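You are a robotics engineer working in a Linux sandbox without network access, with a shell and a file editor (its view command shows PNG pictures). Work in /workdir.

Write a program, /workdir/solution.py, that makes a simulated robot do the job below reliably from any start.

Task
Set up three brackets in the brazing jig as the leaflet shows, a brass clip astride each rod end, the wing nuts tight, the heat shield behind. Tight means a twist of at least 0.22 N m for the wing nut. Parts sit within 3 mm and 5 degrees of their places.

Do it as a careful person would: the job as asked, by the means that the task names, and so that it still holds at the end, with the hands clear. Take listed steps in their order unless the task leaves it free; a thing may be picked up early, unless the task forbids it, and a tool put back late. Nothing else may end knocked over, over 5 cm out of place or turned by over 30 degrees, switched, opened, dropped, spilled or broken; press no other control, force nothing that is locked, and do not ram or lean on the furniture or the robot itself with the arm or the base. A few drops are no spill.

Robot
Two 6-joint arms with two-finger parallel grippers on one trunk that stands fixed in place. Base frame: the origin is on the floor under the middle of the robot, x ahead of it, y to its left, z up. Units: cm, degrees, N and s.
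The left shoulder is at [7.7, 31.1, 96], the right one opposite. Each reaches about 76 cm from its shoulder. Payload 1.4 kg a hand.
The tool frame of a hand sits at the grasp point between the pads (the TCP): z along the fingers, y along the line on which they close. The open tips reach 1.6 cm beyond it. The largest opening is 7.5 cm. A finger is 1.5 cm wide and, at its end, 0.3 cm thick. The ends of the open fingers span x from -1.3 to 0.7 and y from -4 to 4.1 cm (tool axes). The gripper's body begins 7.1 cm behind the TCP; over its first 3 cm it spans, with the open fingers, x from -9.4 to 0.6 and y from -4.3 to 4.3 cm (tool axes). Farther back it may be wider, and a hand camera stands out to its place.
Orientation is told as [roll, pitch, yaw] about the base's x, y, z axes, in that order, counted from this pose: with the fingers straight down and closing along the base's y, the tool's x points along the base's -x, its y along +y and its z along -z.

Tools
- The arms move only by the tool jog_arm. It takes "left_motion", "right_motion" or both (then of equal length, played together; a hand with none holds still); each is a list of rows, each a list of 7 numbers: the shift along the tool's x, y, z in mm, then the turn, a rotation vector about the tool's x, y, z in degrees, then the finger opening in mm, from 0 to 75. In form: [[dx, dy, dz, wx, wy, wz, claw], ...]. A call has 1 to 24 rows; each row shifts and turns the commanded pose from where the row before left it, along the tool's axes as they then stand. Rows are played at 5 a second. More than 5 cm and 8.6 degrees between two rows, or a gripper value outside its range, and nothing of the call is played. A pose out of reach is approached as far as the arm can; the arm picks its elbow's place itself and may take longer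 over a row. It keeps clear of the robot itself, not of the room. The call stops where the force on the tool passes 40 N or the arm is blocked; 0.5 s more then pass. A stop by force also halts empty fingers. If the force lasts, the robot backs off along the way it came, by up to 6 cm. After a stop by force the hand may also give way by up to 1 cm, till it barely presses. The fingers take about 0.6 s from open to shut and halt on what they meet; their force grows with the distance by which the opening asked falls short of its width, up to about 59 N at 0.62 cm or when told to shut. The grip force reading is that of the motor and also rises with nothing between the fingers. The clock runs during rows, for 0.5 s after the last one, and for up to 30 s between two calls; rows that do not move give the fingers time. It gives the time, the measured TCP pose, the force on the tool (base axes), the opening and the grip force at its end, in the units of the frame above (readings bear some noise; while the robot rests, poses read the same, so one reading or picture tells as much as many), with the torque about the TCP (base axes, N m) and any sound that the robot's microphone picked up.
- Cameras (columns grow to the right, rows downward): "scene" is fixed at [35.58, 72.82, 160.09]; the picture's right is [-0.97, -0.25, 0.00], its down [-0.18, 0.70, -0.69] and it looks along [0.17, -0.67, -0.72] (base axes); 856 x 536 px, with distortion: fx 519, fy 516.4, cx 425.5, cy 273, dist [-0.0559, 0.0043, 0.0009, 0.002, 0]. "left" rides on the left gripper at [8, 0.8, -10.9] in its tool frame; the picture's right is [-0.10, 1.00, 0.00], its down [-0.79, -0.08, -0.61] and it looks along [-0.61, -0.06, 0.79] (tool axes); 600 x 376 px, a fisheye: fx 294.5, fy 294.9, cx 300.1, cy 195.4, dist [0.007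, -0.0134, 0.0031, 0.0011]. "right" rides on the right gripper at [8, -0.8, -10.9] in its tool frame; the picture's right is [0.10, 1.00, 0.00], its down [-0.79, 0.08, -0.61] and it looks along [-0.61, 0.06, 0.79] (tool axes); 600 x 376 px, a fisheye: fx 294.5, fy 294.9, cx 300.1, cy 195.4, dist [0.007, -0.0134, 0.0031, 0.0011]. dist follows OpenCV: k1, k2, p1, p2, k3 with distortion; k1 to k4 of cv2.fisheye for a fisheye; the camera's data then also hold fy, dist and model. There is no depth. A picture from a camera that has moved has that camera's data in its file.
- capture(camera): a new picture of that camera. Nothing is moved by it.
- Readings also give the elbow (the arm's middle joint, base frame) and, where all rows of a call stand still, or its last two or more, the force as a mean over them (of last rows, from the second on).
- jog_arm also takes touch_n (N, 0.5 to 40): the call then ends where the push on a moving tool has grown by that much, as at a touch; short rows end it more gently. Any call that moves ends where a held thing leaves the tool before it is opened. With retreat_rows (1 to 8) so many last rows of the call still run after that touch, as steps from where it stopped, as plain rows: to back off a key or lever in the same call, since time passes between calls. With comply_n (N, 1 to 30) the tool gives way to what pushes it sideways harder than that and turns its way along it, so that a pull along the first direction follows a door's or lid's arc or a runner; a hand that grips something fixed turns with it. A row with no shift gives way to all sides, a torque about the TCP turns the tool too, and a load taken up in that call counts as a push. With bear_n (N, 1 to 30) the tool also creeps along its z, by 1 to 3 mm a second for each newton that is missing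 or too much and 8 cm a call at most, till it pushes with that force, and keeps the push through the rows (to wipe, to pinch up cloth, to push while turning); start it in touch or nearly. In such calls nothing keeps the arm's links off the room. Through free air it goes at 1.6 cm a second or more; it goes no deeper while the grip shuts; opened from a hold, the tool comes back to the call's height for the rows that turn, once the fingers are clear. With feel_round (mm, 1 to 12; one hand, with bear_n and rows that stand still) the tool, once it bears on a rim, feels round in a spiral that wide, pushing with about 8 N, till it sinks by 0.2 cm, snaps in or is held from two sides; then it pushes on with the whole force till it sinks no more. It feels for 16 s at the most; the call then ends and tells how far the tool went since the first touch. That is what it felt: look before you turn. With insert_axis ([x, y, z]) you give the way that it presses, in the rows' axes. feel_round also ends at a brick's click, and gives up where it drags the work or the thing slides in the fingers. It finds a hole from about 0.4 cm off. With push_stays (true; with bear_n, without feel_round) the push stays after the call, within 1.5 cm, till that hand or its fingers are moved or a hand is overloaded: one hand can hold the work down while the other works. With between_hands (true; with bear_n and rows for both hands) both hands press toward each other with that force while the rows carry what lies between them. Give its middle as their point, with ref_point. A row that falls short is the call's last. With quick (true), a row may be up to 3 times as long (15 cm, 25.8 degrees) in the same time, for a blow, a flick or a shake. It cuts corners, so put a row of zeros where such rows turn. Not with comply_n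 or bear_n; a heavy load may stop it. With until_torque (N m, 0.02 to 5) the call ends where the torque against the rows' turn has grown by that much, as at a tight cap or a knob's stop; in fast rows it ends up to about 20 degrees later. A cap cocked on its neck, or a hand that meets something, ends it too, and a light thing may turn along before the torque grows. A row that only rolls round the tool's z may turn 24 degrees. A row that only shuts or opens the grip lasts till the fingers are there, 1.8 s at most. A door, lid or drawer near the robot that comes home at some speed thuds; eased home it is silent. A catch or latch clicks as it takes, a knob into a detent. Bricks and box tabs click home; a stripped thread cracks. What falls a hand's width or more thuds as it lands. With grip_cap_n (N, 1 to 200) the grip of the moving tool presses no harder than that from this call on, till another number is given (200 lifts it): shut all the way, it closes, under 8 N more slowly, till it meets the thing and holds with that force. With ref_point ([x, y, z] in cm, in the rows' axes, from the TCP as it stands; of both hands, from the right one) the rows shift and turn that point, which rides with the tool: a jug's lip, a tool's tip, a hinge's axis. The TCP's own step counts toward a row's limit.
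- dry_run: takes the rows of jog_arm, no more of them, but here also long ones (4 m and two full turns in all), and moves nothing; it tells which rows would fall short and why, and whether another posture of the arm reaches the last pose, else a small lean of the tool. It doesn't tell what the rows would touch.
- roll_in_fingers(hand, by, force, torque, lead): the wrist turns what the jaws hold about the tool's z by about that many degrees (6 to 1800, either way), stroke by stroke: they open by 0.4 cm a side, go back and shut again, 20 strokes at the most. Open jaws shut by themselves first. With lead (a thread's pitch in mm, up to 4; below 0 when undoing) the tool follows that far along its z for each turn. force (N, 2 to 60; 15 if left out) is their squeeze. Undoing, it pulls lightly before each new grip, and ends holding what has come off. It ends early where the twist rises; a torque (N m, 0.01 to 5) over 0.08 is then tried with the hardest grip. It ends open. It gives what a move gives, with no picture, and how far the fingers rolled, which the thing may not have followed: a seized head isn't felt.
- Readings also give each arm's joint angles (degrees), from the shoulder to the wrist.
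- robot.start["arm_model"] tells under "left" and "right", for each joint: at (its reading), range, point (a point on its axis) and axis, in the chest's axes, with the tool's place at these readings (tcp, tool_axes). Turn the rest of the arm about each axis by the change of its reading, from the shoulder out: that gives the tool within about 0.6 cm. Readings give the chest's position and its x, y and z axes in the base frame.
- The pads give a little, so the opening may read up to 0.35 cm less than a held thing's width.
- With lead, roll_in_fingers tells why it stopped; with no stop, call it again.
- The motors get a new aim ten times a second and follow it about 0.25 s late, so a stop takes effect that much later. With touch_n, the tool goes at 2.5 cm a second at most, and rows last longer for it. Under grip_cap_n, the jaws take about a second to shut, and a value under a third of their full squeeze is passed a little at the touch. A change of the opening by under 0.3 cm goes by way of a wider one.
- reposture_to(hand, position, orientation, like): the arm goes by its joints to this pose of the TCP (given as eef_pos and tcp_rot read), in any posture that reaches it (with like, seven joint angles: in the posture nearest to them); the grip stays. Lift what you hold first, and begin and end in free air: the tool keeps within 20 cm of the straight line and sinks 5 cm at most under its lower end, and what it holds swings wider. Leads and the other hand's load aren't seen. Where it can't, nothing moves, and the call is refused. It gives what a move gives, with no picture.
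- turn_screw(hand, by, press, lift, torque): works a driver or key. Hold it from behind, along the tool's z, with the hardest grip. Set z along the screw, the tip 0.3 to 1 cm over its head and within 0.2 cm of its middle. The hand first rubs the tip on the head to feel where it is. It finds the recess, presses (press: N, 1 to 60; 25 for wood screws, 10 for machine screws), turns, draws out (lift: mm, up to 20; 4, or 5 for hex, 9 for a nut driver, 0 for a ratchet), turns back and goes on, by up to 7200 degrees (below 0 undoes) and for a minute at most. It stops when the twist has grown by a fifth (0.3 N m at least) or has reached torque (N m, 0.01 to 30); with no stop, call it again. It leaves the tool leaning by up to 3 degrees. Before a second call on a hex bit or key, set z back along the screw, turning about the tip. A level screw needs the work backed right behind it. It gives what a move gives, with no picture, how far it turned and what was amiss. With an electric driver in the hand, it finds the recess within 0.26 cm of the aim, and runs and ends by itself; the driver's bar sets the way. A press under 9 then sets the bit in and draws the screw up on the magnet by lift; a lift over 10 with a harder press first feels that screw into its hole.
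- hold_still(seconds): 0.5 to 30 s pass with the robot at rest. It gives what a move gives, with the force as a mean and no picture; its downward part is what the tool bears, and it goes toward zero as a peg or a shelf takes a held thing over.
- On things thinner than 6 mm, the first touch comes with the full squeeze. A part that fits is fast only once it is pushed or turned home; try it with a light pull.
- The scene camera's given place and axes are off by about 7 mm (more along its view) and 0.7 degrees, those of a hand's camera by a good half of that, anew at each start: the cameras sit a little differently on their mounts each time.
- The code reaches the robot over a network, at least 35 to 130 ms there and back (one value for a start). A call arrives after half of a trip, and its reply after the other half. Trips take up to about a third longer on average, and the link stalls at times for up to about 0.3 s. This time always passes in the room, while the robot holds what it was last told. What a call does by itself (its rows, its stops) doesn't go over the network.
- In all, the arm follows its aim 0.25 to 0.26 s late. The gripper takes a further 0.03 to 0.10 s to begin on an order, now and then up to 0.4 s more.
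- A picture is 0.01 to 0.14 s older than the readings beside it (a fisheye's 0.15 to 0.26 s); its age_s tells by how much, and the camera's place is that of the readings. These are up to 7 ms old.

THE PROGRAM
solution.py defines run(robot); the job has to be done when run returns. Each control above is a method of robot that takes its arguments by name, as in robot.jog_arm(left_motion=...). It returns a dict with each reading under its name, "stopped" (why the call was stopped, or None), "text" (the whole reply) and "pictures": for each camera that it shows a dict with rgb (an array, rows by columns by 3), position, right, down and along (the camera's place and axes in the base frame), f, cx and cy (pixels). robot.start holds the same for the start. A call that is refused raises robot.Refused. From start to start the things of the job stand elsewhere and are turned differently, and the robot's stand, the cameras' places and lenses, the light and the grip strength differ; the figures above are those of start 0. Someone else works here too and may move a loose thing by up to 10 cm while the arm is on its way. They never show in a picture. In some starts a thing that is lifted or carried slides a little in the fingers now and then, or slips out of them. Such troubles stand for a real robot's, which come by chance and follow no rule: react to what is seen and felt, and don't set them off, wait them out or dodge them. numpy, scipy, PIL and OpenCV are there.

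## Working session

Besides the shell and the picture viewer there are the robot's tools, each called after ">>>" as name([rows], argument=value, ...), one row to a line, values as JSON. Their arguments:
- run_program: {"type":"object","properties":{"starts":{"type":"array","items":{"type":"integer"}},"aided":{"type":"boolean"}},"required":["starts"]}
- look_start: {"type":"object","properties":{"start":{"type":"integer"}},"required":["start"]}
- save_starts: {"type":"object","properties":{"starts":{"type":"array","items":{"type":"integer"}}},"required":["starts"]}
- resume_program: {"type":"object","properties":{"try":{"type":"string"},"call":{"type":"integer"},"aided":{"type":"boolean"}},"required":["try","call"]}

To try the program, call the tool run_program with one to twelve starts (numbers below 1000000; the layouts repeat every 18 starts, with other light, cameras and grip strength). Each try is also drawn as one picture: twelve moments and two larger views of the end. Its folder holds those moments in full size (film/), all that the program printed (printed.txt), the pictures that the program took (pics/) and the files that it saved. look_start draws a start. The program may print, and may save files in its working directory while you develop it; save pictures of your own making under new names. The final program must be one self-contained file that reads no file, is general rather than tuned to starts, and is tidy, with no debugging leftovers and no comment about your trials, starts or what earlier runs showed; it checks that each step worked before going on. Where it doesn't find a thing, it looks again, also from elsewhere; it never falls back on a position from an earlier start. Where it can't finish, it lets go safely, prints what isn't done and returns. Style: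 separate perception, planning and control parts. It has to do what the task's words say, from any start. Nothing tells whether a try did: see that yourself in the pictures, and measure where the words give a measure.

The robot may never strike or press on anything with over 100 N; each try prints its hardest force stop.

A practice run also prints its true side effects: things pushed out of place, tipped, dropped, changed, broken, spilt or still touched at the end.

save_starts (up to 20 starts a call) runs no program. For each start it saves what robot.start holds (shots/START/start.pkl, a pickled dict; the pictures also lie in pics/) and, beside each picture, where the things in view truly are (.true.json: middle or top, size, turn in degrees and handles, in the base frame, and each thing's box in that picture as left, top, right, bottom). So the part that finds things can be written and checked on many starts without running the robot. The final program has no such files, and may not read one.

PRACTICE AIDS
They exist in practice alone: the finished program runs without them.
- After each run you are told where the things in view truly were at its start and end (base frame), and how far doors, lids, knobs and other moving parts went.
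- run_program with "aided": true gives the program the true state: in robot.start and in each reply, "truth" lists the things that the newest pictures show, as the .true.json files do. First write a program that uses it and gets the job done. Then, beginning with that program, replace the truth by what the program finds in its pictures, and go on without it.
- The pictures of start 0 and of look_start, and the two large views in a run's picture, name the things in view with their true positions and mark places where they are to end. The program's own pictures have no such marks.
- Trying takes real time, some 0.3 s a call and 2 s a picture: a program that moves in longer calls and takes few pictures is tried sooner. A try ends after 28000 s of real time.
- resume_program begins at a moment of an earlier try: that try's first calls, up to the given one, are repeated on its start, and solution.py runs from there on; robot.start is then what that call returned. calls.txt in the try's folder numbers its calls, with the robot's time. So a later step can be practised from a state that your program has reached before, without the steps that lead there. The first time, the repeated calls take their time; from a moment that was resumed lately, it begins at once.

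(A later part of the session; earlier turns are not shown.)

```bash
cd /workdir; cat src/e_world.py
```

```text
# =============================================================================
# Perception: the things on the table
# =============================================================================

class Terrain:
    """The height of the highest body over each spot of the table."""

    CELL = 0.1
    FIRST, COUNT = np.array([100, -800]), np.array([900, 1600])

    def __init__(self, bodies, below=None):
        self.heights = np.full(self.COUNT, TABLE, np.float32) if below is None else below.heights.copy()
        for shape, where in bodies:
            for cells, _, top in shape.columns(where, self.CELL):
                index = self.index(cells)
                self.heights[index] = np.maximum(self.heights[index], top)
        self._widened = {0: self.heights}

    def index(self, cells):
        return tuple(np.moveaxis(np.clip(cells - self.FIRST, 0, self.COUNT - 1), -1, 0))

    def at(self, points, margin=0.0):
        """The greatest height within a margin of each point."""
        cells = round(margin / self.CELL)
        if cells not in self._widened:
            disc = cv2.getStructuringElement(cv2.MORPH_ELLIPSE if cells < 6 else cv2.MORPH_RECT, (2 * cells + 1,) * 2)
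            self._widened[cells] = cv2.dilate(self.heights, disc)
        return self._widened[cells][self.index(np.rint(points[..., :2] / self.CELL).astype(int))]

    def rest(self, shape, where):
        """The pose in which a body comes to lie when it is let down from a pose."""
        for _ in range(3):
            points, middle = shape.underside(where, 0.1 if shape.radius < 4 else 0.2), carry(where, shape.middle)
            arms = np.c_[np.ones(len(points)), points[:, :2] - middle[:2]]
            lift, along_x, along_y = linprog((1, 0, 0), -arms, points[:, 2] - self.at(points),
                                             bounds=[(None, None), (-0.2, 0.2), (-0.2, 0.2)]).x
            lean = step_pose(np.r_[0, 0, 0, np.degrees([along_y, -along_x, 0])])[:3, :3]
            where = shifted(turned(where, lean, middle), lift * Z)
            if math.hypot(along_x, along_y) < 0.02:
                break
        return where


def reddish(colours):
    red, green, blue = np.moveaxis(colours, -1, 0)
    return (red > 1.9 * green) & (red > 1.9 * blue) & (red > 30)


def like_poses(kind, where):
    """The poses in which a part sits just as well."""
    step = 10 if kind == "nut" else KINDS[kind][1]
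    return [where @ flat_pose(0, 0, 0, yaw) for yaw in range(0, 360, step)]


def attitudes_of(kind):
    """All ways in which a part can lie, also those that look the same."""
    return [attitude @ rot(Z, yaw) for attitude in KINDS[kind][2] for yaw in range(0, 360, KINDS[kind][1])]


def alike(kind, a, b, shift, turn):
    """Whether two poses of a part differ by less than a shift and a turn."""
    near = np.linalg.norm(carry(a, SHAPES[kind].middle) - carry(b, SHAPES[kind].middle)) < shift
    return near and any(angle_between(a @ flat_pose(0, 0, 0, yaw), b) < turn for yaw in range(0, 360, KINDS[kind][1]))


def lying_spread(where, shift, turn):
    """Covariance, in its own axes, of a part that may be shifted and turned on what it lies on."""
    to_own = adjoint(pose(turn=where[:3, :3].T))
    return to_own @ spread_of((shift, shift, 0.08), (1.5, 1.5, turn)) @ to_own.T


class View:
    """A picture and the hand whose camera took it."""

    def __init__(self, data, hand):
        self.picture, self.camera, self.hand = Picture(data), hand.camera, hand

    def hand_bodies(self):
        return hand_bodies(self.hand.tool.pose, self.hand.opening)

    def pixels(self, points):
        """Where points of the base frame show, and whether they are in the picture."""
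        ahead = carry(inverse(self.camera.pose), points)
        pixels = self.picture.pixels(ahead)
        return pixels, self.picture.covers(pixels) & (ahead[..., 2] > 1)

    def range_to(self, point):
        return float(np.linalg.norm(self.camera.pose[:3, 3] - point))


class World:
    """Everything that has been found, kept up to date from pictures."""

    def __init__(self, start):
        self.belief = Belief()
        self.floor = Frame(self.belief, None, np.eye(4), spread_of(0, 0))
        self.hands = {side: Hand(self.belief, self.floor, side, start) for side in SHOULDERS}
        self.things = []

    def all(self, *kinds):
        return [thing for thing in self.things if thing.kind in kinds]

    @property
    def jig(self):
        return self.all("jig")[0]

    def add(self, kind, where, spread, parent=None):
        parent = parent or self.floor
        self.things.append(Thing(self.belief, parent, kind, inverse(parent.pose) @ where, spread))
        return self.things[-1]

    def terrain(self, without=()):
        lying = [thing for thing in self.things if thing not in without and not self.is_held(thing)]
        return Terrain([thing.body for thing in lying])

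    def loose(self, kind):
        return [thing for thing in self.all(kind) if thing.seat is None]

    def is_held(self, thing):
        return any(thing.parent is hand.tool for hand in self.hands.values())

    def take_hold(self, hand, thing, square=None):
        """The fingers have closed on a part; square is the tool's pose on it if both pads lie flat."""
        tool = hand.tool
        thing.seat = None
        thing.attach(tool)
        thing.loosen(spread_of((0.04, 0.4, 0.04), (6.0, 0.7, 6.0)), tool.pose)
        if square is not None:
            held = turned(thing.pose, rot(Z, yaw_of(tool.pose @ inverse(thing.pose @ square))), thing.centre)
            thing.local = inverse(tool.pose) @ held
            thing.pin(tool.pose @ inverse(square), spread_of((5.0, 0.02, 5.0), (0.3, 30.0, 0.3)), tool, tool.pose)

    def let_go(self, thing, parent):
        thing.attach(parent)
        thing.loosen(spread_of(0.08, 1.0), pose(thing.centre))

    def lose(self, thing):
        """A part is no longer where it was thought to be."""
        thing.attach(self.floor)
        self.things.remove(thing)

    def slide(self, board, motion, grip):
        """A board, and what lies on it, has been moved along the table by a hand that held it at a pose."""
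        for thing in self.things:
            local = carry(inverse(board.pose), thing.centre)
            if thing is not board and (np.abs(local[:2]) < (16, 12)).all():
                thing.attach(board)
        shift = carry(motion, grip[:3, 3]) - grip[:3, 3]
        board.local = shifted(turned(board.pose, rot(Z, yaw_of(motion)), grip[:3, 3]), shift * (1, 1, 0))
        board.loosen(spread_of((0.3, 0.3, 0.0), (0.0, 0.0, 2.0)), pose(grip[:3, 3]))

    # ---- following what is known ----

    def screens(self, view, centre, radius, without=()):
        """The bodies that may hide something in a ball from a camera."""
        eye = view.camera.pose[:3, 3]
        ray, found = unit(centre - eye), view.hand_bodies()
        for thing in self.things:
            offset = thing.centre - eye
            along = np.clip(offset @ ray, 0, view.range_to(centre))
            if thing not in without and np.linalg.norm(offset - along * ray) < radius + thing.shape.radius:
                found.append(thing.body)
        return found

    def fit(self, view, where, bodies, spread, without=(), guesses=3, possible=None):
        """Fit bodies that belong to a pose, given the covariance of that pose against the camera."""
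        shape, first = bodies[0]
        screens = self.screens(view, carry(first, shape.middle), shape.radius, without)
        back = inverse(where)
        return best_fit(view.picture, back @ view.camera.pose, [(s, back @ w) for s, w in bodies],
                        [(s, back @ w) for s, w in screens], spread, guesses, possible)

    def take_fit(self, view, frame, where, fit):
        seen = inverse(view.camera.pose) @ where @ fit.motion @ fit.anchor
        self.belief.learn(frame, fit.anchor, view.camera, seen, fit.information, fit.pull)

    def match(self, view, thing, extra=0.0):
        """The fit of a thing in a view, given some more doubt than the belief has. What is held stays between the pads."""
        def possible(motion):
            return not self.is_held(thing) or pad_inset(carry(thing.local @ motion, thing.shape.samples[0])).max() > -0.1

        return self.fit(view, thing.pose, [thing.body], thing.spread(view.camera) + extra, [thing], 5, possible)

    def follow(self, view, thing, enough=0.45):
        """Correct the belief by where a view shows a thing. Gives the fit, or None if it is out of view."""
        fit = self.match(view, thing)
        if fit is not None and fit.merit > enough:
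            self.take_fit(view, thing, thing.pose, fit)
        return fit

    def follow_widely(self, view, thing, doubt, axes=None):
        """As follow, but a thing may also have moved by a further doubt, given about some axes."""
        to_own = np.eye(6) if axes is None else adjoint(inverse(thing.pose) @ axes)
        fit, wider = (self.match(view, thing, extra) for extra in (0.0, to_own @ doubt @ to_own.T))
        if wider and wider.merit > 0.5 and (fit is None or wider.outweighs(fit, 0.06 if fit.merit < 0.65 else 0.14)):
            note("wider", thing.kind, fit and fit.merit, wider.merit, pose_step(wider.motion))
            thing.loosen(doubt, axes)
            fit = wider
        if fit is not None and fit.merit > 0.45:
            self.take_fit(view, thing, thing.pose, fit)
        return fit

    def choose(self, view, thing, poses, doubt):
        """Find a part in one of some poses on the jig, or else near where it was thought to be. Tells if it was seen."""
        play, found = spread_of(*PLAY[thing.kind]), []
        for where in poses:
            to_own = adjoint(inverse(where) @ self.jig.pose)
            blur = to_own @ self.jig.spread(view.camera) @ to_own.T
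            found.append((self.fit(view, where, [(thing.shape, where)], play + blur, [thing], 2), where))
        fit, where = max(found, key=lambda pair: pair[0].evidence if pair[0] else 0.0)
        free = self.match(view, thing, doubt)
        note("choose", thing.kind, fit and fit.merit, free and free.merit, fit and free and (free.evidence - fit.evidence) / fit.outline.size)
        if fit and fit.merit > 0.5 and not (free and free.outweighs(fit, 0.14)):
            thing.attach(self.jig)
            thing.restart(where, play)
        elif free and free.merit > 0.55:
            thing.loosen(doubt)
            fit, where = free, thing.pose
        else:
            return False
        self.take_fit(view, thing, where, fit)
        return True

    def recognise(self, view, thing, fixture, poses, doubt):
        """Find a thing near one of some poses in the frame of a fixture. Tells if it was seen."""
        found = []
        for local in poses:
            where, to_own = fixture.pose @ local, adjoint(inverse(local))
            blur = to_own @ fixture.spread(view.camera) @ to_own.T
            fit = self.fit(view, where, [(thing.shape, where)], doubt + blur, [thing], 4)
            note("recognise", fit and fit.merit, fit and pose_step(fit.motion))
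            if fit and fit.merit > 0.6:
                found.append((fit, where))
        if found:
            fit, where = max(found, key=lambda pair: pair[0].evidence)
            if thing not in self.things:
                self.things.append(thing)
            thing.attach(fixture)
            thing.restart(where, doubt)
            self.take_fit(view, thing, where, fit)
        return bool(found)

    def sits(self, view, thing, seat):
        """Whether a view shows a part on a seat of the jig's frame."""
        def nearest():
            return min(like_poses(thing.kind, self.jig.pose @ seat), key=lambda where: angle_between(where, thing.pose))

        seen = self.choose(view, thing, [nearest()], spread_of(0.3, 4.0))
        note("sits", thing.kind, pose_step(inverse(nearest()) @ thing.pose))
        return seen and alike(thing.kind, thing.pose, nearest(), *((0.5, 9.0) if thing.kind == "nut" else (0.24, 4.2)))

    def follow_fingers(self, view):
        """Correct the camera's place on the hand by where it sees the fingers."""
        tool = view.hand.tool
        held = [(thing.shape, thing.local) for thing in self.things if thing.parent is tool]
        *fingers, palm = hand_bodies(np.eye(4), view.hand.opening)
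        fit = best_fit(view.picture, view.camera.local, fingers, held + [palm], tool.spread(view.camera), 5)
        if fit is not None and fit.merit > 0.4:
            self.take_fit(view, tool, tool.pose, fit)
        return fit and fit.merit

    def follow_fixtures(self, view):
        """Correct the belief by the jig and the boards that are near. A load may have bent the arm further than usual."""
        tool = view.hand.tool
        fixtures = sorted(self.all("jig", "sheet board", "rod board"), key=lambda thing: view.range_to(thing.centre))
        for thing in fixtures:
            fit = self.match(view, thing) if view.range_to(thing.centre) < 55 else None
            if fit is not None and thing is fixtures[0] and fit.outline.size > 40:
                to_own = adjoint(inverse(thing.pose) @ tool.pose)
                wider = self.match(view, thing, to_own @ Hand.BEND @ to_own.T)
                note("fix", thing.kind, fit.merit, wider and wider.merit)
                if wider and wider.outweighs(fit, 0.04):
                    tool.loosen(Hand.BEND)
                    fit = wider
            if fit is not None and fit.merit > 0.55:
                self.take_fit(view, thing, thing.pose, fit)

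    def follow_parts(self, view):
        """Correct the loose parts that a view shows, and forget those that are plainly not there."""
        for thing in self.all("sheet", "rod", "clip", "strap", "nut"):
            if thing.seat is None and not self.is_held(thing) and view.range_to(thing.centre) < 40:
                fit = self.follow(view, thing, 0.5)
                if fit is not None and fit.outline.share > 0.7:
                    thing.merits.append(fit.merit)
                    if fit.merit < 0.42:
                        self.lose(thing)

    # ---- finding what is not known ----

    def find_fixture(self, view, kind, height, xs, ys, yaws):
        """Find the jig or a board anywhere in a region of the table."""
        def bodies(where):
            return [(SHAPES[kind], where)] + [(SHAPES["shield"], where @ IN_HOLDERS)] * (kind == "sheet board")

        tile, best, found = 12.0, [], []
        shifts = grid((tile / 2, tile / 2, 0), 0.5)
        screens = [thing.body for thing in self.things] + view.hand_bodies()
        for x, y, yaw in itertools.product(np.arange(*xs, tile) + tile / 2, np.arange(*ys, tile) + tile / 2, yaws):
            where = flat_pose(x, y, height, yaw)
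            outline = Outline(view.picture, view.camera.pose, bodies(where), screens)
            if outline.size > 30:
                scores = outline.match(shifts, 2.0)
                best.append((scores.max(), shifted(where, shifts[scores.argmax()])))
        for _, where in sorted(best, key=lambda pair: -pair[0])[:6]:
            spread = spread_of((0.5, 0.5, 0.02), (0.05, 0.05, 1.5)) + self.blur_at(view, where)
            fit = self.fit(view, where, bodies(where), spread)
            if fit is not None and fit.merit > 0.55 and fit.outline.share > 0.4:
                found.append((fit, where))
        if found:
            fit, where = max(found, key=lambda pair: pair[0].merit)
            thing = self.add(kind, where, spread_of((3.0, 3.0, 0.02), (0.05, 0.05, 5.0 if len(yaws) > 1 else 0.3)))
            self.take_fit(view, thing, where, fit)
            if kind == "sheet board":
                self.add("shield", thing.pose @ IN_HOLDERS, spread_of((0.05, 0.5, 0.02), (0.1, 0.5, 0.3)), thing)
        return bool(found)

    def blur_at(self, view, where):
        """How unsure it is where a camera shows a pose of the base frame."""
        back = adjoint(inverse(where))
        return back @ self.floor.spread(view.camera) @ back.T

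    def candidates(self, view, kind, terrain, middle, spans, attitudes):
        """Poses in a region at which a part of a kind matches the picture's edges best."""
        shape, found = SHAPES[kind], []
        tile = min(5.0, 2 * max(spans))
        tiles = grid((*np.maximum(np.array(spans) - tile / 2, 0), 0), tile) + (*middle[:2], 0)
        for spot in tiles:
            spot[2] = terrain.at(spot)
            cell = view.range_to(spot) / view.picture.focal[0]
            blur = 1.0 if shape.radius < 12 * cell else 2.0
            shifts = grid((tile / 2, tile / 2, 0), max(1.2 * blur * cell, shape.radius / 20))
            tops = spot + shifts
            tops[:, 2] = terrain.at(tops) + min(shape.middle[2], 0.7)
            pixels, shown = view.pixels(tops)
            shown &= tops[:, 0] > self.jig.pose[0, 3] + TABLE_EDGE
            if kind == "strap":
                shown &= reddish(view.picture.sample(cv2.dilate(view.picture.colours, None), pixels[None])[0])
            if not shown.any():
                continue
            shifts = shifts[shown]
            for index, attitude in enumerate(attitudes):
                period = KINDS[kind][1] if index == 0 else 360
                for yaw in np.arange(0, period, np.clip(60 / shape.radius, 6, 20)):
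                    where = pose(turn=rot(Z, yaw) @ attitude)
                    feet = carry(where, [*shape.samples[0][::max(1, len(shape.samples[0]) // 40)], shape.middle])
                    where[:3, 3] = spot - (*carry(where, shape.middle)[:2], feet[:, 2].min())
                    outline = Outline(view.picture, view.camera.pose, [(shape, where)])
                    if outline.size > 4:
                        feet = feet + where[:3, 3] + shifts[:, None] * (1, 1, 0)
                        shifts[:, 2] = (terrain.at(feet) - feet[..., 2]).max(1)
                        scores = outline.match(shifts, blur, 40)
                        found.append((scores.max(), index, shifted(where, shifts[scores.argmax()])))
        return sorted(found, key=lambda row: -row[0])

    def unexplained(self, view, without=()):
        """A view with the edges of the fingers and of all known things wiped out."""
        *fingers, palm = view.hand_bodies()
        bodies = [thing.body for thing in self.things if thing not in without] + fingers
        rest = copy.copy(view)
        rest.picture = view.picture.without(Outline(view.picture, view.camera.pose, bodies, [palm]).strokes)
        return rest

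    def sightings(self, view, kind, middle, spans, attitudes, without=()):
        """Fits of parts of a kind in a region that no known thing explains, the best first, with their poses."""
        shape, terrain, rest = SHAPES[kind], self.terrain(without), self.unexplained(view, without)
        found, tried = [], []
        for _, _, where in self.candidates(rest, kind, terrain, middle, spans, attitudes):
            rivals = [other for other in tried if alike(kind, where, other, shape.radius, 181)]
            if len(rivals) < (4 if max(spans) > 1 else 7) and not any(alike(kind, where, other, 0.4 * shape.radius, 30) for other in rivals):
                tried.append(where)
            if len(tried) == 16:
                break
        for where in tried:
            where = terrain.rest(shape, where)
            fit = self.fit(rest, where, [(shape, where)], lying_spread(where, 0.3, 20 / math.sqrt(shape.radius)), without, 2)
            if fit is not None and fit.outline.share > 0.4:
                found.append((fit, where))
        return sorted(found, key=lambda pair: -pair[0].evidence)

    def discover(self, view, kind, middle, spans, attitudes, glimpses=False):
        """Add the parts of a kind that a view plainly shows in a region; those of which it has a glimpse are in doubt."""
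        added, taken = [], [other.centre for other in self.all(kind)]
        for fit, where in self.sightings(view, kind, middle, spans, attitudes):
            centre, whole = carry(where @ fit.motion, SHAPES[kind].middle), fit.outline.share > 0.7
            if fit.merit > 0.58 and all(np.linalg.norm(other - centre) > SHAPES[kind].radius for other in taken):
                taken.append(centre)
                if whole or (glimpses and fit.merit > 0.7):
                    added.append(self.add(kind, where, lying_spread(where, 3.0, 20.0)))
                    self.take_fit(view, added[-1], where, fit)
                    added[-1].merits.append(fit.merit if whole else 0.55)
        return added

    def reconsider(self, view, thing):
        """Check from near by whether a loose part lies otherwise than was thought; forget it if it is gone."""
        kind = thing.kind
        if kind == "shield":
            return self.follow(view, thing, 0.6) is not None
        fit = self.follow_widely(view, thing, lying_spread(thing.pose, 0.3, 4.0))
        merit = fit.merit if fit else 0.0
        if merit < 0.6 or (not thing.revised and (merit < 0.75 or kind == "clip")):
            thing.revised = True
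            attitudes = KINDS[kind][2] if merit < 0.6 or tilt_of(thing.pose) > 45 else [UPRIGHT]
            for other, where in self.sightings(view, kind, thing.centre, (0.5, 0.5), attitudes, [thing])[:1]:
                note("other", kind, merit, other.merit, angle_between(where, thing.pose))
                if other.merit > 0.58 and (fit is None or other.outweighs(fit, 0.03)):
                    turn = min((flat_pose(0, 0, 0, yaw) for yaw in range(0, 360, KINDS[kind][1])),
                               key=lambda turn: angle_between(where @ turn, thing.pose))
                    thing.restart(where, lying_spread(where, 3.0, 20.0))
                    self.take_fit(view, thing, where, other)
                    thing.turn_axes(turn)
                    merit = other.merit
        thing.merits.append(merit)
        if merit <= 0.5:
            self.lose(thing)
        return merit > 0.5
```

```bash
cd /workdir; cat src/f_planning.py
```

```text
# =============================================================================
# Planning: where the parts belong, how to hold them and which way to go
# =============================================================================

def seats(kind):
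    """The places of a kind of part in the jig's frame, the farthest from its board first."""
    if kind == "shield":
        return [flat_pose(FORK_X, 0, 0)]
    spots = {"sheet": [(-6.19, -0.07, 0.77)], "rod": [(-0.11, 0, 0.98)], "strap": [(0, 0, 1.19)], "nut": [(0, 0, 2.57)],
             "clip": [(-5.0, -2.42, 0.98), (-5.0, 2.42, 0.98)]}[kind]
    stations = STATIONS[::-1] if kind in ("sheet", "clip") else STATIONS
    return [flat_pose(x, station + y, z) for station in stations for x, y, z in spots]


STATION_NAMES = dict(zip(("the left bracket", "the middle bracket", "the right bracket"), STATIONS))


def station_of(seat):
    return min(STATION_NAMES, key=lambda name: abs(STATION_NAMES[name] - seat[1, 3]))


def landing(kind, index):
    """Where a part is put down: a nut on the start of its thread, a strap turned against the drag of its nut."""
    return seats(kind)[index] @ flat_pose(0, 0, THREAD * (kind == "nut"), 1.5 * (kind == "strap"))


# Two opposite faces of a part: their normal, distance, extent along the part and in height, how far
# above the part's bottom the finger tips may end, and what is lost by choosing them.
Pinch = collections.namedtuple("Pinch", "axis width along heights depths cost")
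PINCHES = {
    "sheet": [Pinch(X, 4.82, (-3.1, 4.9), (0, 0.2), (-0.45, 0.02), 0)],
    "rod": [Pinch(Y, 5.44, (-5.8, 3.1), (0.25, 0.35), (-0.35, 0.05), 0)],
    "clip": [Pinch(Y, 1.0, (-0.6, 0.6), (0, 0.7), (0.12,), 0), Pinch(X, 1.2, (-0.5, 0.5), (0, 0.82), (0.12,), 1.0)],
    "strap": [Pinch(Y, 6.38, (-1, 1), (0, 1.38), (0.25,), 0),
              Pinch(X, 2.0, (-3.19, 3.19), (0.39, 1.38), (0.25, 0.6), 0.3)],
    "nut": [Pinch(Y, 1.7, (-0.02, 0.02), (0, 1.03), (0.15,), 0), Pinch(X, 3.82, (-0.19, 0.19), (1.19, 1.76), (0.7,), 1.5)],
}
SPARE = 0.55
Grasp = collections.namedtuple("Grasp", "tool width cost")


def hand_points():
    """Points on a finger, and on the palm and the camera with its stalk."""
    edges = FINGERS[1].samples[0]
    cells = np.round(edges / np.where(edges[:, 2:] > 0.3, 0.28, 0.9)).astype(int)
    finger = np.r_[FINGERS[1].pieces[0][3], edges[np.unique(cells, axis=0, return_index=True)[1]]]
    palm = np.r_[box(np.linspace(-9.4, 0.9, 6), np.linspace(-4.6, 4.6, 5), (-6.8,)), box((-9.4, 0.9), (-6, 0, 6), (-10, -14))]
    camera = np.array([8.6, 0.0, -11.7]) + grid((1, 1, 1), 1) * (1.1, 1.9, 1.1) @ rot(Y, 38)
    return finger, np.r_[palm, camera, box((2, 4, 6), (0,), (-11.5,)), box((-7.5, -1.3), (-3.2, 3.2), (-17, -20))]


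FINGER_POINTS, BODY_POINTS = hand_points()


def finger_points(openings):
    """Points on both fingers for one opening or many."""
    points = FINGER_POINTS + np.asarray(openings)[..., None, None] / 2 * Y
    return np.concatenate([points, points * (1, -1, 1)], -2)


def carry_all(tools, points):
    return points @ tools[:, :3, :3].transpose(0, 2, 1) + tools[:, None, :3, 3]


def grasps_of(kind, up=Z):
    """Ways to hold a part that lies with the given direction of its own frame up."""
    shape, found = SHAPES[kind], []
    for pinch, sign in itertools.product(PINCHES[kind], (1, -1)):
        if abs(pinch.axis @ up) > 0.3:
            continue
        upward = unit(up - pinch.axis * (pinch.axis @ up))
        axes = np.array([np.cross(sign * pinch.axis, upward), sign * pinch.axis, upward]).T
        spans = box(np.linspace(*pinch.along, 2 + round(np.ptp(pinch.along) / 0.08)), (0,), np.linspace(*pinch.heights, 9))
        face = (spans[:, :1] * (X + Y - pinch.axis) + spans[:, 2:] * Z) @ axes
        bottom, middle = (shape.corners @ upward).min(), shape.middle @ axes[:, 0]
        ahead = np.arange(face[:, 0].min() - 0.6, face[:, 0].max() + 0.6, 0.1)
        for tilt, depth in itertools.product(range(-20, 56, 5), pinch.depths):
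            pad = PAD @ leaning(0, tilt).T
            lowest = pad[pad[:, 2].argmin()]
            places = box(ahead, (0,), (bottom + depth,)) - lowest
            cover = np.clip(pad_inset((face - places[:, None]) @ leaning(0, tilt)) / 0.25, 0, 1) + 1e-9
            centre = cover @ face / cover.sum(1)[:, None]
            width = np.sqrt((cover * ((face - centre[:, None]) ** 2).sum(2)).sum(1) / cover.sum(1))
            firm = np.minimum(width, 0.45) * cover.max(1) + 1e-6
            costs = pinch.cost + (0.15 + 0.07 * np.abs(centre[:, 0] - middle)) / firm + 0.3 * ((tilt - 25) / 30) ** 2
            bins = np.round((centre[:, 0] - middle) / 1.2)
            for index in (np.where(bins == which, costs, np.inf).argmin() for which in np.unique(bins)):
                if costs[index] < 8:
                    found.append(Grasp(pose(axes @ places[index], axes @ leaning(0, tilt)), pinch.width, costs[index]))
    return found


def opening_for(width):
    return np.minimum(np.asarray(width) + 2 * SPARE, 7.5)


def tool_costs(hand, terrain, tools, widths, openings):
    """How awkward each tool pose is for an arm that comes from above; infinite where it cannot be."""
    room = hand.readings_for(tools)[1]
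    costs = np.full(len(tools), np.inf)
    near = np.flatnonzero((room > 2) & (tools[:, 2, 2] < -0.5))
    for rows in np.array_split(near, 1 + len(near) // 2000):
        above = tools[rows].copy()
        above[:, 2, 3] += 2.5
        spare = np.minimum(room[rows], hand.readings_for(above)[1] + 2)
        body = carry_all(tools[rows], BODY_POINTS)
        clear = (body[..., 2] - terrain.at(body, 1.2)).min(1)
        good = (spare > 2) & (clear > 0.4) & (body[..., 0].min(1) > NEAREST)
        rows, spare, clear = rows[good], spare[good], clear[good]
        fingers = carry_all(tools[rows], np.concatenate([finger_points(widths[rows]), finger_points(openings[rows])], 1))
        tight, loose = ((fingers[..., 2] - terrain.at(fingers, margin)).min(1) for margin in (0.1, 0.4))
        costs[rows] = np.where(tight < 0, np.inf, 2.0 * (loose < 0) + 4.0 * np.maximum(1 - spare / 14, 0) ** 2
                               + np.maximum(1.4 - clear, 0))
    return costs


def slants(kind):
    """Turns (about the upright, then about the hand's way ahead) by which a hand may be off square at a part."""
    skews, rolls = {"sheet": ((10, 20, 30), ()), "strap": ((10, 20, 30, 40), (8, 15, 22, 29))}.get(kind, ((), ()))
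    return list(itertools.product([0, *skews, *-np.array(skews)], [0, *rolls, *-np.array(rolls)]))


def slanted(tool, skew, roll):
    pivot = carry(tool, PAD[0])
    return turned(turned(tool, rot(unit(np.cross(tool[:3, 1], Z)), roll), pivot), rot(Z, skew), pivot)


Leg = collections.namedtuple("Leg", "side grasp tool opening goal cost")


class Carrier:
    """Finds how to bring a part to its seat, if need be by way of other spots and the other arm."""

    LEG_COST = 6.0
    FIRST_TWIST = 80

    def __init__(self, world, thing):
        self.world, self.thing = world, thing
        self.terrain = world.terrain(without=[thing])

    def rests(self):
        """Poses in which the part can be put down meanwhile, upright or the way it lies."""
        world, thing, kind = self.world, self.thing, self.thing.kind
        if kind in ("sheet", "rod"):
            taken = [other.seat for other in world.all(kind)]
            return [world.jig.pose @ seat for index, seat in enumerate(seats(kind)) if index not in taken]
        spots = [carry(world.jig.pose, box((-1.5, 1.5), (-5.75, 5.75, -15.3, 15.3), (0,)))]
        spots += [carry(board.pose, box((-9, -5, -1, 3), (-8, 0, 8), (0,))) for board in world.all("sheet board", "rod board")]
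        lying = max(attitudes_of(kind), key=lambda attitude: attitude[2] @ thing.pose[2, :3])
        found = []
        for attitude in [UPRIGHT] + [lying] * bool(tilt_of(lying) > 45):
            corners = thing.shape.corners @ attitude.T
            low, high = corners.min(0), corners.max(0)
            footprint = box(*np.linspace(low - 0.5, high + 0.5, 9).T[:2], (0,))
            for spot, yaw in itertools.product(np.concatenate(spots), range(0, 360, 20)):
                ground = flat_pose(*spot, yaw)
                if np.abs(self.terrain.at(carry(ground, footprint), 0.3) - spot[2]).max() < 0.15:
                    found.append(ground @ pose(-low[2] * Z, attitude))
        return found

    def costs(self, hand, goals, rests, grasps):
        """For each pose of the part and each grasp, the cost of the hand being there; a nut must also be twisted."""
        tools = np.array(goals + rests)[:, None] @ np.array([grasp.tool for grasp in grasps])
        widths = np.tile([grasp.width for grasp in grasps], len(tools))
        costs = tool_costs(hand, self.terrain, tools.reshape(-1, 4, 4), widths, opening_for(widths)).reshape(len(tools), -1)
        if self.thing.kind == "nut":
            turns = [np.roll(costs[:len(goals)], step, 0) for step in range(self.FIRST_TWIST // 10 + 1)]
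            costs[:len(goals)] = np.max(turns, 0)
        return costs

    def pick_costs(self, hand, grasps):
        """For each grasp the cost of taking the part as it lies, with the tool's pose and opening for that.

        A rolled hand has its lower finger on the table, and needs both finger tips well beside the part.
        """
        thing, options = self.thing, []
        widths = np.array([grasp.width for grasp in grasps])
        level = np.array([abs(thing.pose[2, :3] @ grasp.tool[:3, 1]) < 0.3 for grasp in grasps])
        bottom = carry(thing.pose, thing.shape.corners)[:, 2].min()
        for skew, roll in slants(thing.kind):
            tools = np.array([slanted(thing.pose @ grasp.tool, skew, roll) for grasp in grasps])
            slope = abs(math.tan(math.radians(skew)))
            spans = widths * math.hypot(1, slope) + (2.0 if thing.kind == "strap" else 1.0) * slope
            good = level & (spans < 7.2)
            if roll:
                tools[:, 2, 3] += bottom + 0.15 - carry_all(tools, finger_points(opening_for(spans)))[..., 2].min(1)
                tips = carry_all(inverse(thing.pose) @ tools, PAD[0] + np.array([Y, -Y]))
                good &= np.abs(tips[..., 1]).max(1) < 3.0
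            costs = tool_costs(hand, self.terrain, tools, widths, opening_for(spans))
            costs += (skew != 0) + (skew / 15) ** 2 + (roll != 0) + (roll / 13) ** 2
            options.append((np.where(good, costs, np.inf), tools, opening_for(spans)))
            if roll == skew == 0 and thing.kind == "strap" and options[0][0].min() < 1:
                break
        costs, tools, openings = (np.array(column) for column in zip(*options))
        best = costs.argmin(0), np.arange(len(grasps))
        return costs[best], tools[best], openings[best]

    def plan(self, seat, relays):
        """The first leg of the cheapest way to a seat, or None. A part that is held stays in that grasp."""
        thing, hands = self.thing, self.world.hands
        grasps = grasps_of(thing.kind)
        if tilt_of(thing.pose) > 15:
            grasps = grasps + grasps_of(thing.kind, thing.pose[2, :3])
        goals, rests = like_poses(thing.kind, seat), self.rests() if relays else []
        poses, to_go = goals + rests, np.r_[np.zeros(len(goals)), np.full(len(rests), np.inf)]
        own = np.array([grasp.cost for grasp in grasps]) + self.LEG_COST
        there = np.array([self.costs(hand, goals, rests, grasps) for hand in hands.values()])
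        for _ in range(2):
            onward = (there + to_go[:, None]).min(1) + own
            to_go = np.minimum(to_go, (there + onward[:, None]).min((0, 2)))
        legs = []
        for (side, hand), costs in zip(hands.items(), there):
            if thing.parent is hand.tool:
                grasp = Grasp(inverse(thing.local), hand.opening, 0.0)
                totals = self.costs(hand, goals, rests, [grasp])[:, 0] + to_go + self.LEG_COST
                legs.append(Leg(side, grasp, hand.tool.pose, hand.opening, poses[totals.argmin()], totals.min()))
            elif not self.world.is_held(thing):
                picks, tools, openings = self.pick_costs(hand, grasps)
                totals = costs + to_go[:, None] + own + picks
                goal, grasp = np.unravel_index(totals.argmin(), totals.shape)
                legs.append(Leg(side, grasps[grasp], tools[grasp], openings[grasp], poses[goal], totals.min()))
        best = min(legs, key=lambda leg: leg.cost)
        return best if np.isfinite(best.cost) else None

    def straight(self, seat):
        """The leg that goes straight to a seat, unless that is awkward."""
        leg = self.plan(seat, False)
        return leg if leg is not None and leg.cost < 2 * self.LEG_COST else None

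    def best(self, seat):
        """The first leg of a good way to a seat."""
        return self.straight(seat) or self.plan(seat, True)


def next_leg(world, kind, seat):
    """The loose part that best goes to a seat, with its first leg; None if there is no way for any.

    What lies on the jig goes first, and what is in doubt or has failed goes last.
    """
    def rank(thing):
        return thing.centre[2] < JIG_TOP, thing.failures // 2, thing.merit < 0.58

    for _, group in itertools.groupby(sorted(world.loose(kind), key=rank), rank):
        carriers = [Carrier(world, thing) for thing in group]
        for relays in (False, True):
            legs = [(carrier.thing, carrier.best(seat) if relays else carrier.straight(seat)) for carrier in carriers]
            legs = [(thing, leg) for thing, leg in legs if leg is not None]
            if legs:
                return min(legs, key=lambda pair: pair[1].cost + pair[0].centre[0] * (0.4 if kind == "sheet" else 0.02))
    return None


Sweep = collections.namedtuple("Sweep", "side tilt first last")
NUT_OPENING = 6.0


def nut_grip(foot, azimuth, tilt):
    """The tool's pose when it holds a nut by the hub; foot is the middle of the nut's underside."""
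    axes, slope = leaning(azimuth, tilt), math.tan(math.radians(tilt))
    return pose(foot + 0.45 * Z - min(0.25 * (1 / slope - slope), 0.6) * rot(Z, azimuth) @ X - axes @ PAD[0], axes)


def best_sweep(world, nut, foot):
    """The arm, its tilt and the azimuths between which it can turn a nut clockwise farthest."""
    terrain, azimuths, found = world.terrain([nut]), np.arange(150, -151, -5), []
    for (side, hand), tilt in itertools.product(world.hands.items(), range(15, 60, 5)):
        tools = np.array([nut_grip(foot, azimuth, tilt) for azimuth in azimuths])
        costs = tool_costs(hand, terrain, tools, np.full(len(tools), 1.7), np.full(len(tools), NUT_OPENING))
        room = np.minimum(hand.readings_for(tools)[1], 20) * np.isfinite(costs)
        for first, count in itertools.product(range(len(tools)), range(13, 30)):
            least = room[first:first + count].min()
            if first + count <= len(tools) and least > 3:
                merit = 2.5 * count - 30 * (count < 22) - tilt / 2 + least
                found.append((merit, Sweep(side, tilt, azimuths[first], azimuths[first + count - 1])))
    return max(found)[1] if found else None


HANDLE_OPENING = 5.0
SQUARE_REACH = 55.5


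def board_shift(world, board, ahead):
    """How far to draw the sheet board for a square grip on what lies some way ahead of its middle.

    The middle stays well on the table.
    """
    nearest = max(SQUARE_REACH - ahead, world.jig.pose[0, 3] + TABLE_EDGE + 4.5)
    return min(nearest - board.pose[0, 3], 0.0) * X


def board_grip(world, board, shift):
    """The tool's pose, in the board's frame, on a free pedestal by which the left arm can shift the board."""
    hand, terrain, found = world.hands["left"], world.terrain(), []
    for x, y, azimuth, tilt in itertools.product(PEDESTALS, (3.6, 5.0, 6.5), (90, -90), range(-10, 40, 10)):
        axes = leaning(azimuth, tilt)
        pad = PAD @ axes.T
        grip = pose((x, y, 0.2) - pad[pad[:, 2].argmin()], axes)
        tools = np.array([shifted(board.pose @ grip, share * shift) for share in (0, 0.5, 1)])
        cost = tool_costs(hand, terrain, tools[:1], np.array([3.4]), np.array([HANDLE_OPENING]))[0]
        room, body = hand.readings_for(tools)[1].min(), carry_all(tools, BODY_POINTS)
        if np.isfinite(cost) and room > 4 and (body[..., 2] - terrain.at(body, 1.2)).min() > 0.4:
            found.append((cost + abs(tilt) / 15 + y / 3 - min(room, 20) / 5 - x / 10, grip))
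    return min(found, key=lambda pair: pair[0])[1] if found else None


SHIELD_TOP = 7.6
SHIELD_END = 11.5
# By its lean, where the middle of the shield's underside comes to rest in the forks: ahead of its seat and above it.
FORK_RESTS = np.array([(0, 0, 0), (5, 0.09, 0.05), (10, 0.1, 1.08), (20, 0.13, 1.61), (30, 0.19, 1.84), (45, 0.48, 2.09)])


def shield_grip(along, slant, side):
    """The tool's pose in the shield's frame when it holds the top edge."""
    axes = rot(X, slant) @ leaning(90 * side, 0)
    pad = PAD @ axes.T
    return pose((0, along, SHIELD_TOP - 1.8) - pad[pad[:, 2].argmin()] * (0, 1, 1), axes)


def leaned(where, lean, height=0.0):
    """A pose with its top turned toward the robot, about a point at some height of its own."""
    return turned(where, rot(where[:3, 1], -lean), carry(where, height * Z))


def in_forks(lean):
    """The shield's pose on the jig when it has been let down into the forks at a lean."""
    ahead, height = (np.interp(lean, FORK_RESTS[:, 0], column) for column in FORK_RESTS.T[1:])
    return leaned(flat_pose(FORK_X + ahead, 0, height), lean)


def one_end_in_forks(lean, end):
    """As in_forks, but only one end is down, and the other is still above the wall of its fork."""
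    level = in_forks(lean)
    lift = 2.5 - carry(level, SHAPES["shield"].corners)[:, 2].min()
    return turned(level, rot(X, -end * math.degrees(lift / (2 * SHIELD_END))), carry(level, end * SHIELD_END * Y))


def cocked(end):
    """The shield's pose on the jig when it stands in the forks with one end on top of the wall."""
    return turned(flat_pose(FORK_X, 0.3 * end, 0), rot(X, 4.9 * end), np.array([FORK_X, (0.3 - SHIELD_END) * end, 0]))


def end_push(world, shield, end):
    """An arm and the pose in which its shut fingers touch an end face of the shield; None if there is none."""
    terrain, points, found = world.terrain([shield]), finger_points(0.0), []
    spot, outward = carry(shield.pose, (0, end * SHIELD_END, 2.0)), end * world.jig.pose[:3, 1]
    for (side, hand), azimuth, tilt in itertools.product(world.hands.items(), range(-60, 61, 10), range(10, 65, 5)):
        tool = pose(spot - leaning(azimuth, tilt) @ PAD[:2].mean(0), leaning(azimuth, tilt))
        local = carry(inverse(shield.pose) @ tool, points)
        beside = local[np.abs(local[:, 0]) < 0.7]
        lap = (SHIELD_END - end * beside[:, 1]).max()
        tools = np.array([shifted(tool, (lap + way) * outward) for way in (-0.8, 0.8)])
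        cost = tool_costs(hand, terrain, tools, np.zeros(2), np.zeros(2)).max()
        found.append((cost + 4 * lap + tilt / 50, side, shifted(tool, lap * outward)))
    cost, side, tool = min(found, key=lambda row: row[0])
    return (side, tool) if np.isfinite(cost) else None


def near_tip(tool, opening):
    """The corner of the near finger's tip that touches a shield in front of it."""
    tips = carry(tool, PAD[:2] - math.copysign(opening / 2, tool[0, 1]) * Y)
    return tips[tips[:, 0].argmax()]


def righting_tool(grip, lean, opening):
    """The tool's pose on the jig when the tip of the near finger has pushed the shield upright."""
    tool = pose((0, grip[1, 3], 0), rot(Y, -lean) @ grip[:3, :3])
    return shifted(tool, (np.array([FORK_X - 0.45, 0, 6.0]) - near_tip(tool, opening)) * (1, 0, 1))


ShieldPlan = collections.namedtuple("ShieldPlan", "side grip first_lean lean last_lean")
RIGHTING_OPENING = 3.3


def plan_shield(world, shield):
    """A grip on the shield, and the leans with which the hand can take it, set it in the forks and right it."""
    jig, terrain, found = world.jig.pose, world.terrain([shield]), []

    def least_lean(hand, leans, tool_at):
        tools = np.array([[shifted(tool_at(lean), height * Z) for height in (0, 2)] for lean in leans])
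        body = carry_all(tools[:, 0], BODY_POINTS)
        good = (hand.readings_for(tools)[1].min(1) > 2.5) & ((body[..., 2] - terrain.at(body, 1.2)).min(1) > 0.4)
        return leans[good.argmax()] if good.any() else np.inf

    for (side, hand), along, slant, flip in itertools.product(world.hands.items(), (0, 4, -4, 8, -8), range(-30, 31, 15), (1, -1)):
        grip = shield_grip(along, slant, flip)
        first = least_lean(hand, range(0, 9, 2), lambda lean: leaned(shield.pose, lean, SHIELD_TOP - 1) @ grip)
        lean = least_lean(hand, [0, 2, 4, *range(12, 49, 2)], lambda lean: jig @ in_forks(lean) @ grip)
        last = least_lean(hand, range(min(lean, 48), 61, 2), lambda lean: jig @ righting_tool(grip, lean, RIGHTING_OPENING))
        cost = lean + 15 * (lean > 4) + last / 2 + 4 * max(first - 4, first / 4) + 1.2 * abs(along) + abs(slant) / 10
        found.append((cost, ShieldPlan(side, grip, first, lean, last)))
    cost, plan = min(found, key=lambda pair: pair[0])
    return plan if np.isfinite(cost) else None


def viewpoint(hand, terrain, target, near, turn=0.0, level=0.0):
    """A tool pose, not lower than a level, from which the camera sees a spot steeply and from about some way off."""
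    mount, offset = hand.camera.local, target - hand.base.pose[:3, 3]
    tools, costs = [], []
    for swing, tilt, off in itertools.product((0, -20, 20, -40, 40), range(-10, 55, 5), (10, 20)):
        axes = leaning(math.degrees(math.atan2(offset[1], offset[0])) + swing, tilt)
        ray = axes @ mount[:3, :3] @ rot(X, off) @ Z
        for way in near + np.arange(0, 25, 2.0):
            tools.append(pose(target - way * ray - axes @ mount[:3, 3], axes))
            costs.append(way / near / math.sqrt(max(-ray[2], 0.1)) + abs(swing - turn) / 60 - off / 50)
    tools = np.array(tools)
    points = carry_all(tools, np.r_[finger_points(7.5), BODY_POINTS])
    clear = (points[..., 2] - np.maximum(terrain.at(points, 2.5) + 2.5, level)).min(1) > 0
    good = clear & (hand.readings_for(tools)[1] > 5) & (points[..., 0].min(1) > NEAREST + 3)
    return tools[np.where(good, costs, np.inf).argmin()] if good.any() else None


def raised(hand, joints, level):
    """Joint angles that hold the tool straight above its place at a height, or drawn in if that is too far."""
    tool = hand.tool_at(joints)
    rise = level - tool[2, 3]
    inward = unit((hand.base.pose[:3, 3] - tool[:3, 3]) * (1, 1, 0))
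    for draw in (0, 0.15, 0.3, 0.5, 0.8) if rise > 0 else ():
        found, room = hand.readings_for(shifted(tool, rise * (Z + draw * inward)))
        if room > 0:
            return found
    return joints - (0, max(rise, 0) * 1.3, 0, 0, 0, 0)


def route(hand, terrain, start, goal, points):
    """Two poses of the arm between which it can swing from above one place to above another."""
    heights = [hand.tool_at(joints)[2, 3] for joints in (start, goal)]
    for level in np.arange(min(heights), 125, 2.5):
        first, last = (raised(hand, joints, level) for joints in (start, goal))
        count = 2 + round(np.abs(last - first).max() / 3)
        swept = carry_all(np.array([hand.tool_at(joints) for joints in np.linspace(first, last, count)]), points)
        if (swept[..., 2] - terrain.at(swept, 2.5)).min() > 2.0:
            break
    return first, last
```

```bash
cd /workdir; cat src/g_control.py
```

```text
# =============================================================================
# Control: moving an arm by its joints, and looking
# =============================================================================

class Trouble(Exception):
    """A step did not work, and the arm is free to try again."""


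class Arm:
    """Drives one arm. Its aim is kept as joint angles, since friction makes each joint trail on its own.

    A joint rests short of its aim by its lag, so the aim is led in the sense in which the joint is to move.
    """

    LAG = np.array([0.06, 0.25, 0.12, 0.68, 0.58, 0.65])
    STIFFNESS = np.array([80.0, 80.0, 80.0, 10.0, 10.0, 10.0])
    PARKED = np.array([15.0, -25.0, 100.0, 75.0, 0.0, 0.0])
    FAST, BRISK, SLOW, GENTLE = 1.0, 0.5, 0.2, 0.07

    def __init__(self, robot, world, side):
        self.robot, self.world, self.side = robot, world, side
        self.hand = world.hands[side]
        self.aim, self.claw, self.reply = None, 7.5, None
        self.lead = np.zeros(6)
        self.parked = False

    @property
    def readings(self):
        return self.hand.joints.readings

    @property
    def tool(self):
        return self.hand.tool.pose

    @property
    def held(self):
        return next((thing for thing in self.world.things if thing.parent is self.hand.tool), None)

    def give(self, joints, point, force):
        """How far the aim has to lie beyond some joint angles for a point of the tool frame to exert a force."""
        twists = joint_twists(joints)
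        levers = np.degrees(twists[:3]) + np.cross(twists[3:].T, carry(tool_pose(joints), point)).T
        return np.degrees(force @ levers / 100 / self.STIFFNESS)

    def bearing(self, joints, force):
        """As give, for a force upward on the held part or else at the finger tips."""
        held = self.held
        return self.give(joints, carry(held.local, held.shape.middle) if held else PAD[0], force * Z)

    def call(self, name, **arguments):
        try:
            self.reply = getattr(self.robot, name)(**arguments)
        except self.robot.Refused as refusal:
            raise Trouble(f"the {self.side} arm refused a move: {refusal}")
        for hand in self.world.hands.values():
            hand.take(self.reply)

    def stopped_by(self, words):
        return words in (self.reply["stopped"] or "")

    def check_grip(self):
        held = self.held
        if held and (self.hand.opening < self.claw + 0.08 or self.stopped_by("left the tool")):
            self.world.lose(held)
            raise Trouble(f"a {held.kind} slipped out of the fingers")

    def reposture(self, joints):
        """Go straight to some joint angles; this also tells what the aim is."""
        tool = tool_pose(joints)
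        angles = Rotation.from_matrix(tool[:3, :3] @ DOWN.T).as_euler("xyz", degrees=True)
        self.call("reposture_to", hand=self.side, position=(tool[:3, 3] + SHOULDERS[self.side]).tolist(),
                  orientation=angles.tolist())
        self.aim = np.array(joints, float)

    def play(self, aims, claw=None, **options):
        """Play one row for each aim, or more if it is far. Tells whether all were played."""
        self.claw = self.claw if claw is None else float(np.clip(claw, 0, 7.5))
        self.parked = False
        aims = np.clip(aims, JOINT_LIMITS[0] + 1, JOINT_LIMITS[1] - 1)
        tools, longest = [tool_pose(self.aim)], 2.9 if options.get("quick") else 0.97
        for a, b in zip([self.aim, *aims], aims):
            pace = max(distance(tool_pose(a), tool_pose(b)) / 5.0, angle_between(tool_pose(a), tool_pose(b)) / 8.6)
            count = math.ceil(1.3 * pace / longest) if pace > longest else 1
            tools += [tool_pose(aim) for aim in np.linspace(a, b, count + 1)[1:]]
        rows = [[*(pose_step(inverse(a) @ b) * (10, 10, 10, 1, 1, 1)).tolist(), 10 * self.claw]
                for a, b in zip(tools, tools[1:])]
        for first in range(0, len(rows), 24):
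            self.call("jog_arm", **{self.side + "_motion": rows[first:first + 24]}, **options)
            played = not self.reply["stopped"] and "short by" not in self.reply["text"]
            if not played:
                break
        self.aim = aims[-1] if played else self.readings.copy()
        self.check_grip()
        return played

    def glide(self, legs, claw=None):
        """Pass through (readings, speed) legs, easing in and out."""
        aims, last, weight = [self.aim], self.readings, WEIGHTS[self.held.kind] if self.held else 0.0
        for goal, speed in legs:
            share = np.clip((goal - last) / 1.0, -1, 1)
            self.lead = share * self.LAG + (1 - np.abs(share)) * self.lead
            tools = [tool_pose(last + (goal - last) * share) for share in np.linspace(0, 1, 7)]
            pace = max(max(distance(a, b) / 4.2, angle_between(a, b) / 7.4) for a, b in zip(tools, tools[1:]))
            count = max(1, math.ceil(6 * pace / speed))
            way = [last + (goal - last) * k / count for k in range(len(aims) > 1, count + 1)]
            aims += [joints + self.lead + self.bearing(joints, weight) for joints in way]
            last = goal
        ease = 4 if max(speed for _, speed in legs) > self.SLOW else 2
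        aims = np.array([aims[0]] * (ease - 1) + aims + [aims[-1]] * (ease - 1))
        return self.play([aims[k:k + ease].mean(0) for k in range(1, len(aims) - ease + 1)], claw)

    def line(self, start, tool, speed):
        """Legs that take the tool straight from where some readings have it to a pose."""
        first = self.hand.tool_at(start)
        count = math.ceil(max(distance(first, tool) / 4.0, 1))
        return [(self.hand.readings_for(between(first, tool, (k + 1) / count))[0], speed) for k in range(count)]

    def reach(self, tool, speed=SLOW, claw=None):
        return self.glide(self.line(self.readings, tool, speed), claw)

    def rise(self, height, claw=None):
        return self.reach(self.hand.tool_at(raised(self.hand, self.readings, self.tool[2, 3] + height)), claw=claw)

    def swing(self, tools, claw=None, press=0.0, **options):
        """Set the fingers, then pass through tool poses, one in each row, pressing down with some force."""
        way = [self.readings] + [self.hand.readings_for(tool)[0] for tool in tools]
        aims = [b + np.clip(b - a, -1, 1) * self.LAG + self.bearing(b, -press) for a, b in zip(way, way[1:])]
        return self.play([self.aim] * (claw is not None) + aims, claw, **options)

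    def bear_on(self, where, pushes):
        """Bring the held part slowly to a pose at which some of its points exert forces."""
        held = self.held
        joints = self.hand.readings_for(where @ inverse(held.local))[0]
        aim = joints + self.bearing(joints, WEIGHTS[held.kind])
        aim += sum(self.give(joints, carry(held.local, point), force) for point, force in pushes)
        return self.play([*np.linspace(self.aim, aim, 9)[1:], aim, aim])

    def creep(self, shift):
        """Move the aim by a small step, whatever the tool touches."""
        first, count = self.hand.tool_at(self.aim), 1 + math.ceil(np.linalg.norm(shift) / 0.4)
        return self.play([self.hand.readings_for(shifted(first, shift * (k + 1) / count))[0] for k in range(count)])

    def relax(self):
        """Stop pressing."""
        return self.play([self.readings.copy()])

    def sink(self, miss, entry, tolerance, press=0.8):
        """Go down in steps till miss(), the way that is left to a goal, has no depth; tell how far the aim has run ahead.

        It goes on below the height entry over the goal only when it is in line to within a tolerance.
        Where it is held up it presses by the joints, since a lower aim alone would also push outward.
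        """
        pressed, blocked = 0.0, False
        for step in range(16):
            way = miss()
            height, aside = -way[2], np.linalg.norm(way[:2])
            room = height - entry
            if height < 0.06 or pressed > press:
                break
            if blocked:
                drop = 0.3
            elif room < -0.25:
                drop = min(height + 0.03, 0.7)
            elif aside < tolerance + 0.015 * step and room < 0.6:
                drop = min(height, max(room, 0) + 0.45)
            else:
                drop = np.clip(room - 0.25, 0.0, 0.8)
            if blocked:
                played = self.play([self.aim + self.bearing(self.readings, -0.5)] * 2)
            else:
                played = self.creep(np.r_[0.6 * way[:2], -drop])
            if not played:
                break
            sunk = height + miss()[2]
            pressed += drop - sunk
            blocked = drop > 0.25 and sunk < 0.45 * drop and height - sunk < entry + 0.3
            note("sink", -miss(), pressed)
        return pressed

    def drag(self, shift):
        """Move what the fingers hold along the table, with as much force as that takes."""
        start, length, ahead = self.tool, np.linalg.norm(shift), unit(shift)
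        gone, step, pull = 0.0, 1.0, 1.5
        for _ in range(25):
            goal = min(gone + step, length)
            joints = self.hand.readings_for(shifted(start, goal * ahead))[0]
            if not self.play(list(np.linspace(self.aim, joints + self.give(joints, PAD[0], pull * ahead), 5)[1:])):
                break
            before, gone = gone, (self.tool - start)[:3, 3] @ ahead
            step, pull = np.clip(1.0 + gone - before, 1.0, 3.0), pull + 1.1 * (goal - gone)
            note("drag", gone, pull, pose_step(inverse(start) @ self.tool))
            if gone > length - 0.4 or pull > 15:
                break
        self.relax()

    def travel(self, tool, claw=None):
        """Rise, swing over everything and come down to a pose."""
        hand, goal, held = self.hand, self.hand.readings_for(tool)[0], self.held
        points = np.r_[finger_points(hand.opening), finger_points(claw or hand.opening), BODY_POINTS]
        if held:
            points = np.r_[points, carry(held.local, held.shape.samples[0][::5])]
        for _ in range(2):
            if np.abs(self.aim - self.readings).max() > 3.0:
                note("resync", self.aim - self.readings)
                self.reposture(self.readings + self.bearing(self.readings, 0.5))
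            first, last = route(hand, self.world.terrain(), self.readings, goal, points)
            legs = self.line(self.readings, hand.tool_at(first), self.BRISK) + [(last, self.FAST)]
            if self.glide(legs + self.line(last, tool, self.BRISK), claw):
                if distance(self.tool, tool) > 2.5:
                    note("resync", pose_step(inverse(tool) @ self.tool))
                    self.reposture(goal)
                return
            self.rise(5.0)
        raise Trouble(f"the {self.side} arm is blocked")

    def park(self):
        """Go up and back, out of the other arm's way."""
        joints = self.PARKED * (1 if self.side == "left" else -1, 1, 1, 1, 1, 1)
        if not self.parked:
            if self.aim is not None:
                self.travel(self.hand.tool_at(joints))
            self.reposture(joints)
        self.parked = True

    def set_claw(self, claw):
        return self.play([self.aim] * 2, claw)

    def view(self):
        """Come to rest and take a picture."""
        self.call("hold_still", seconds=0.5)
        self.check_grip()
        return View(self.robot.capture(camera=self.side)["pictures"][self.side], self.hand)
```

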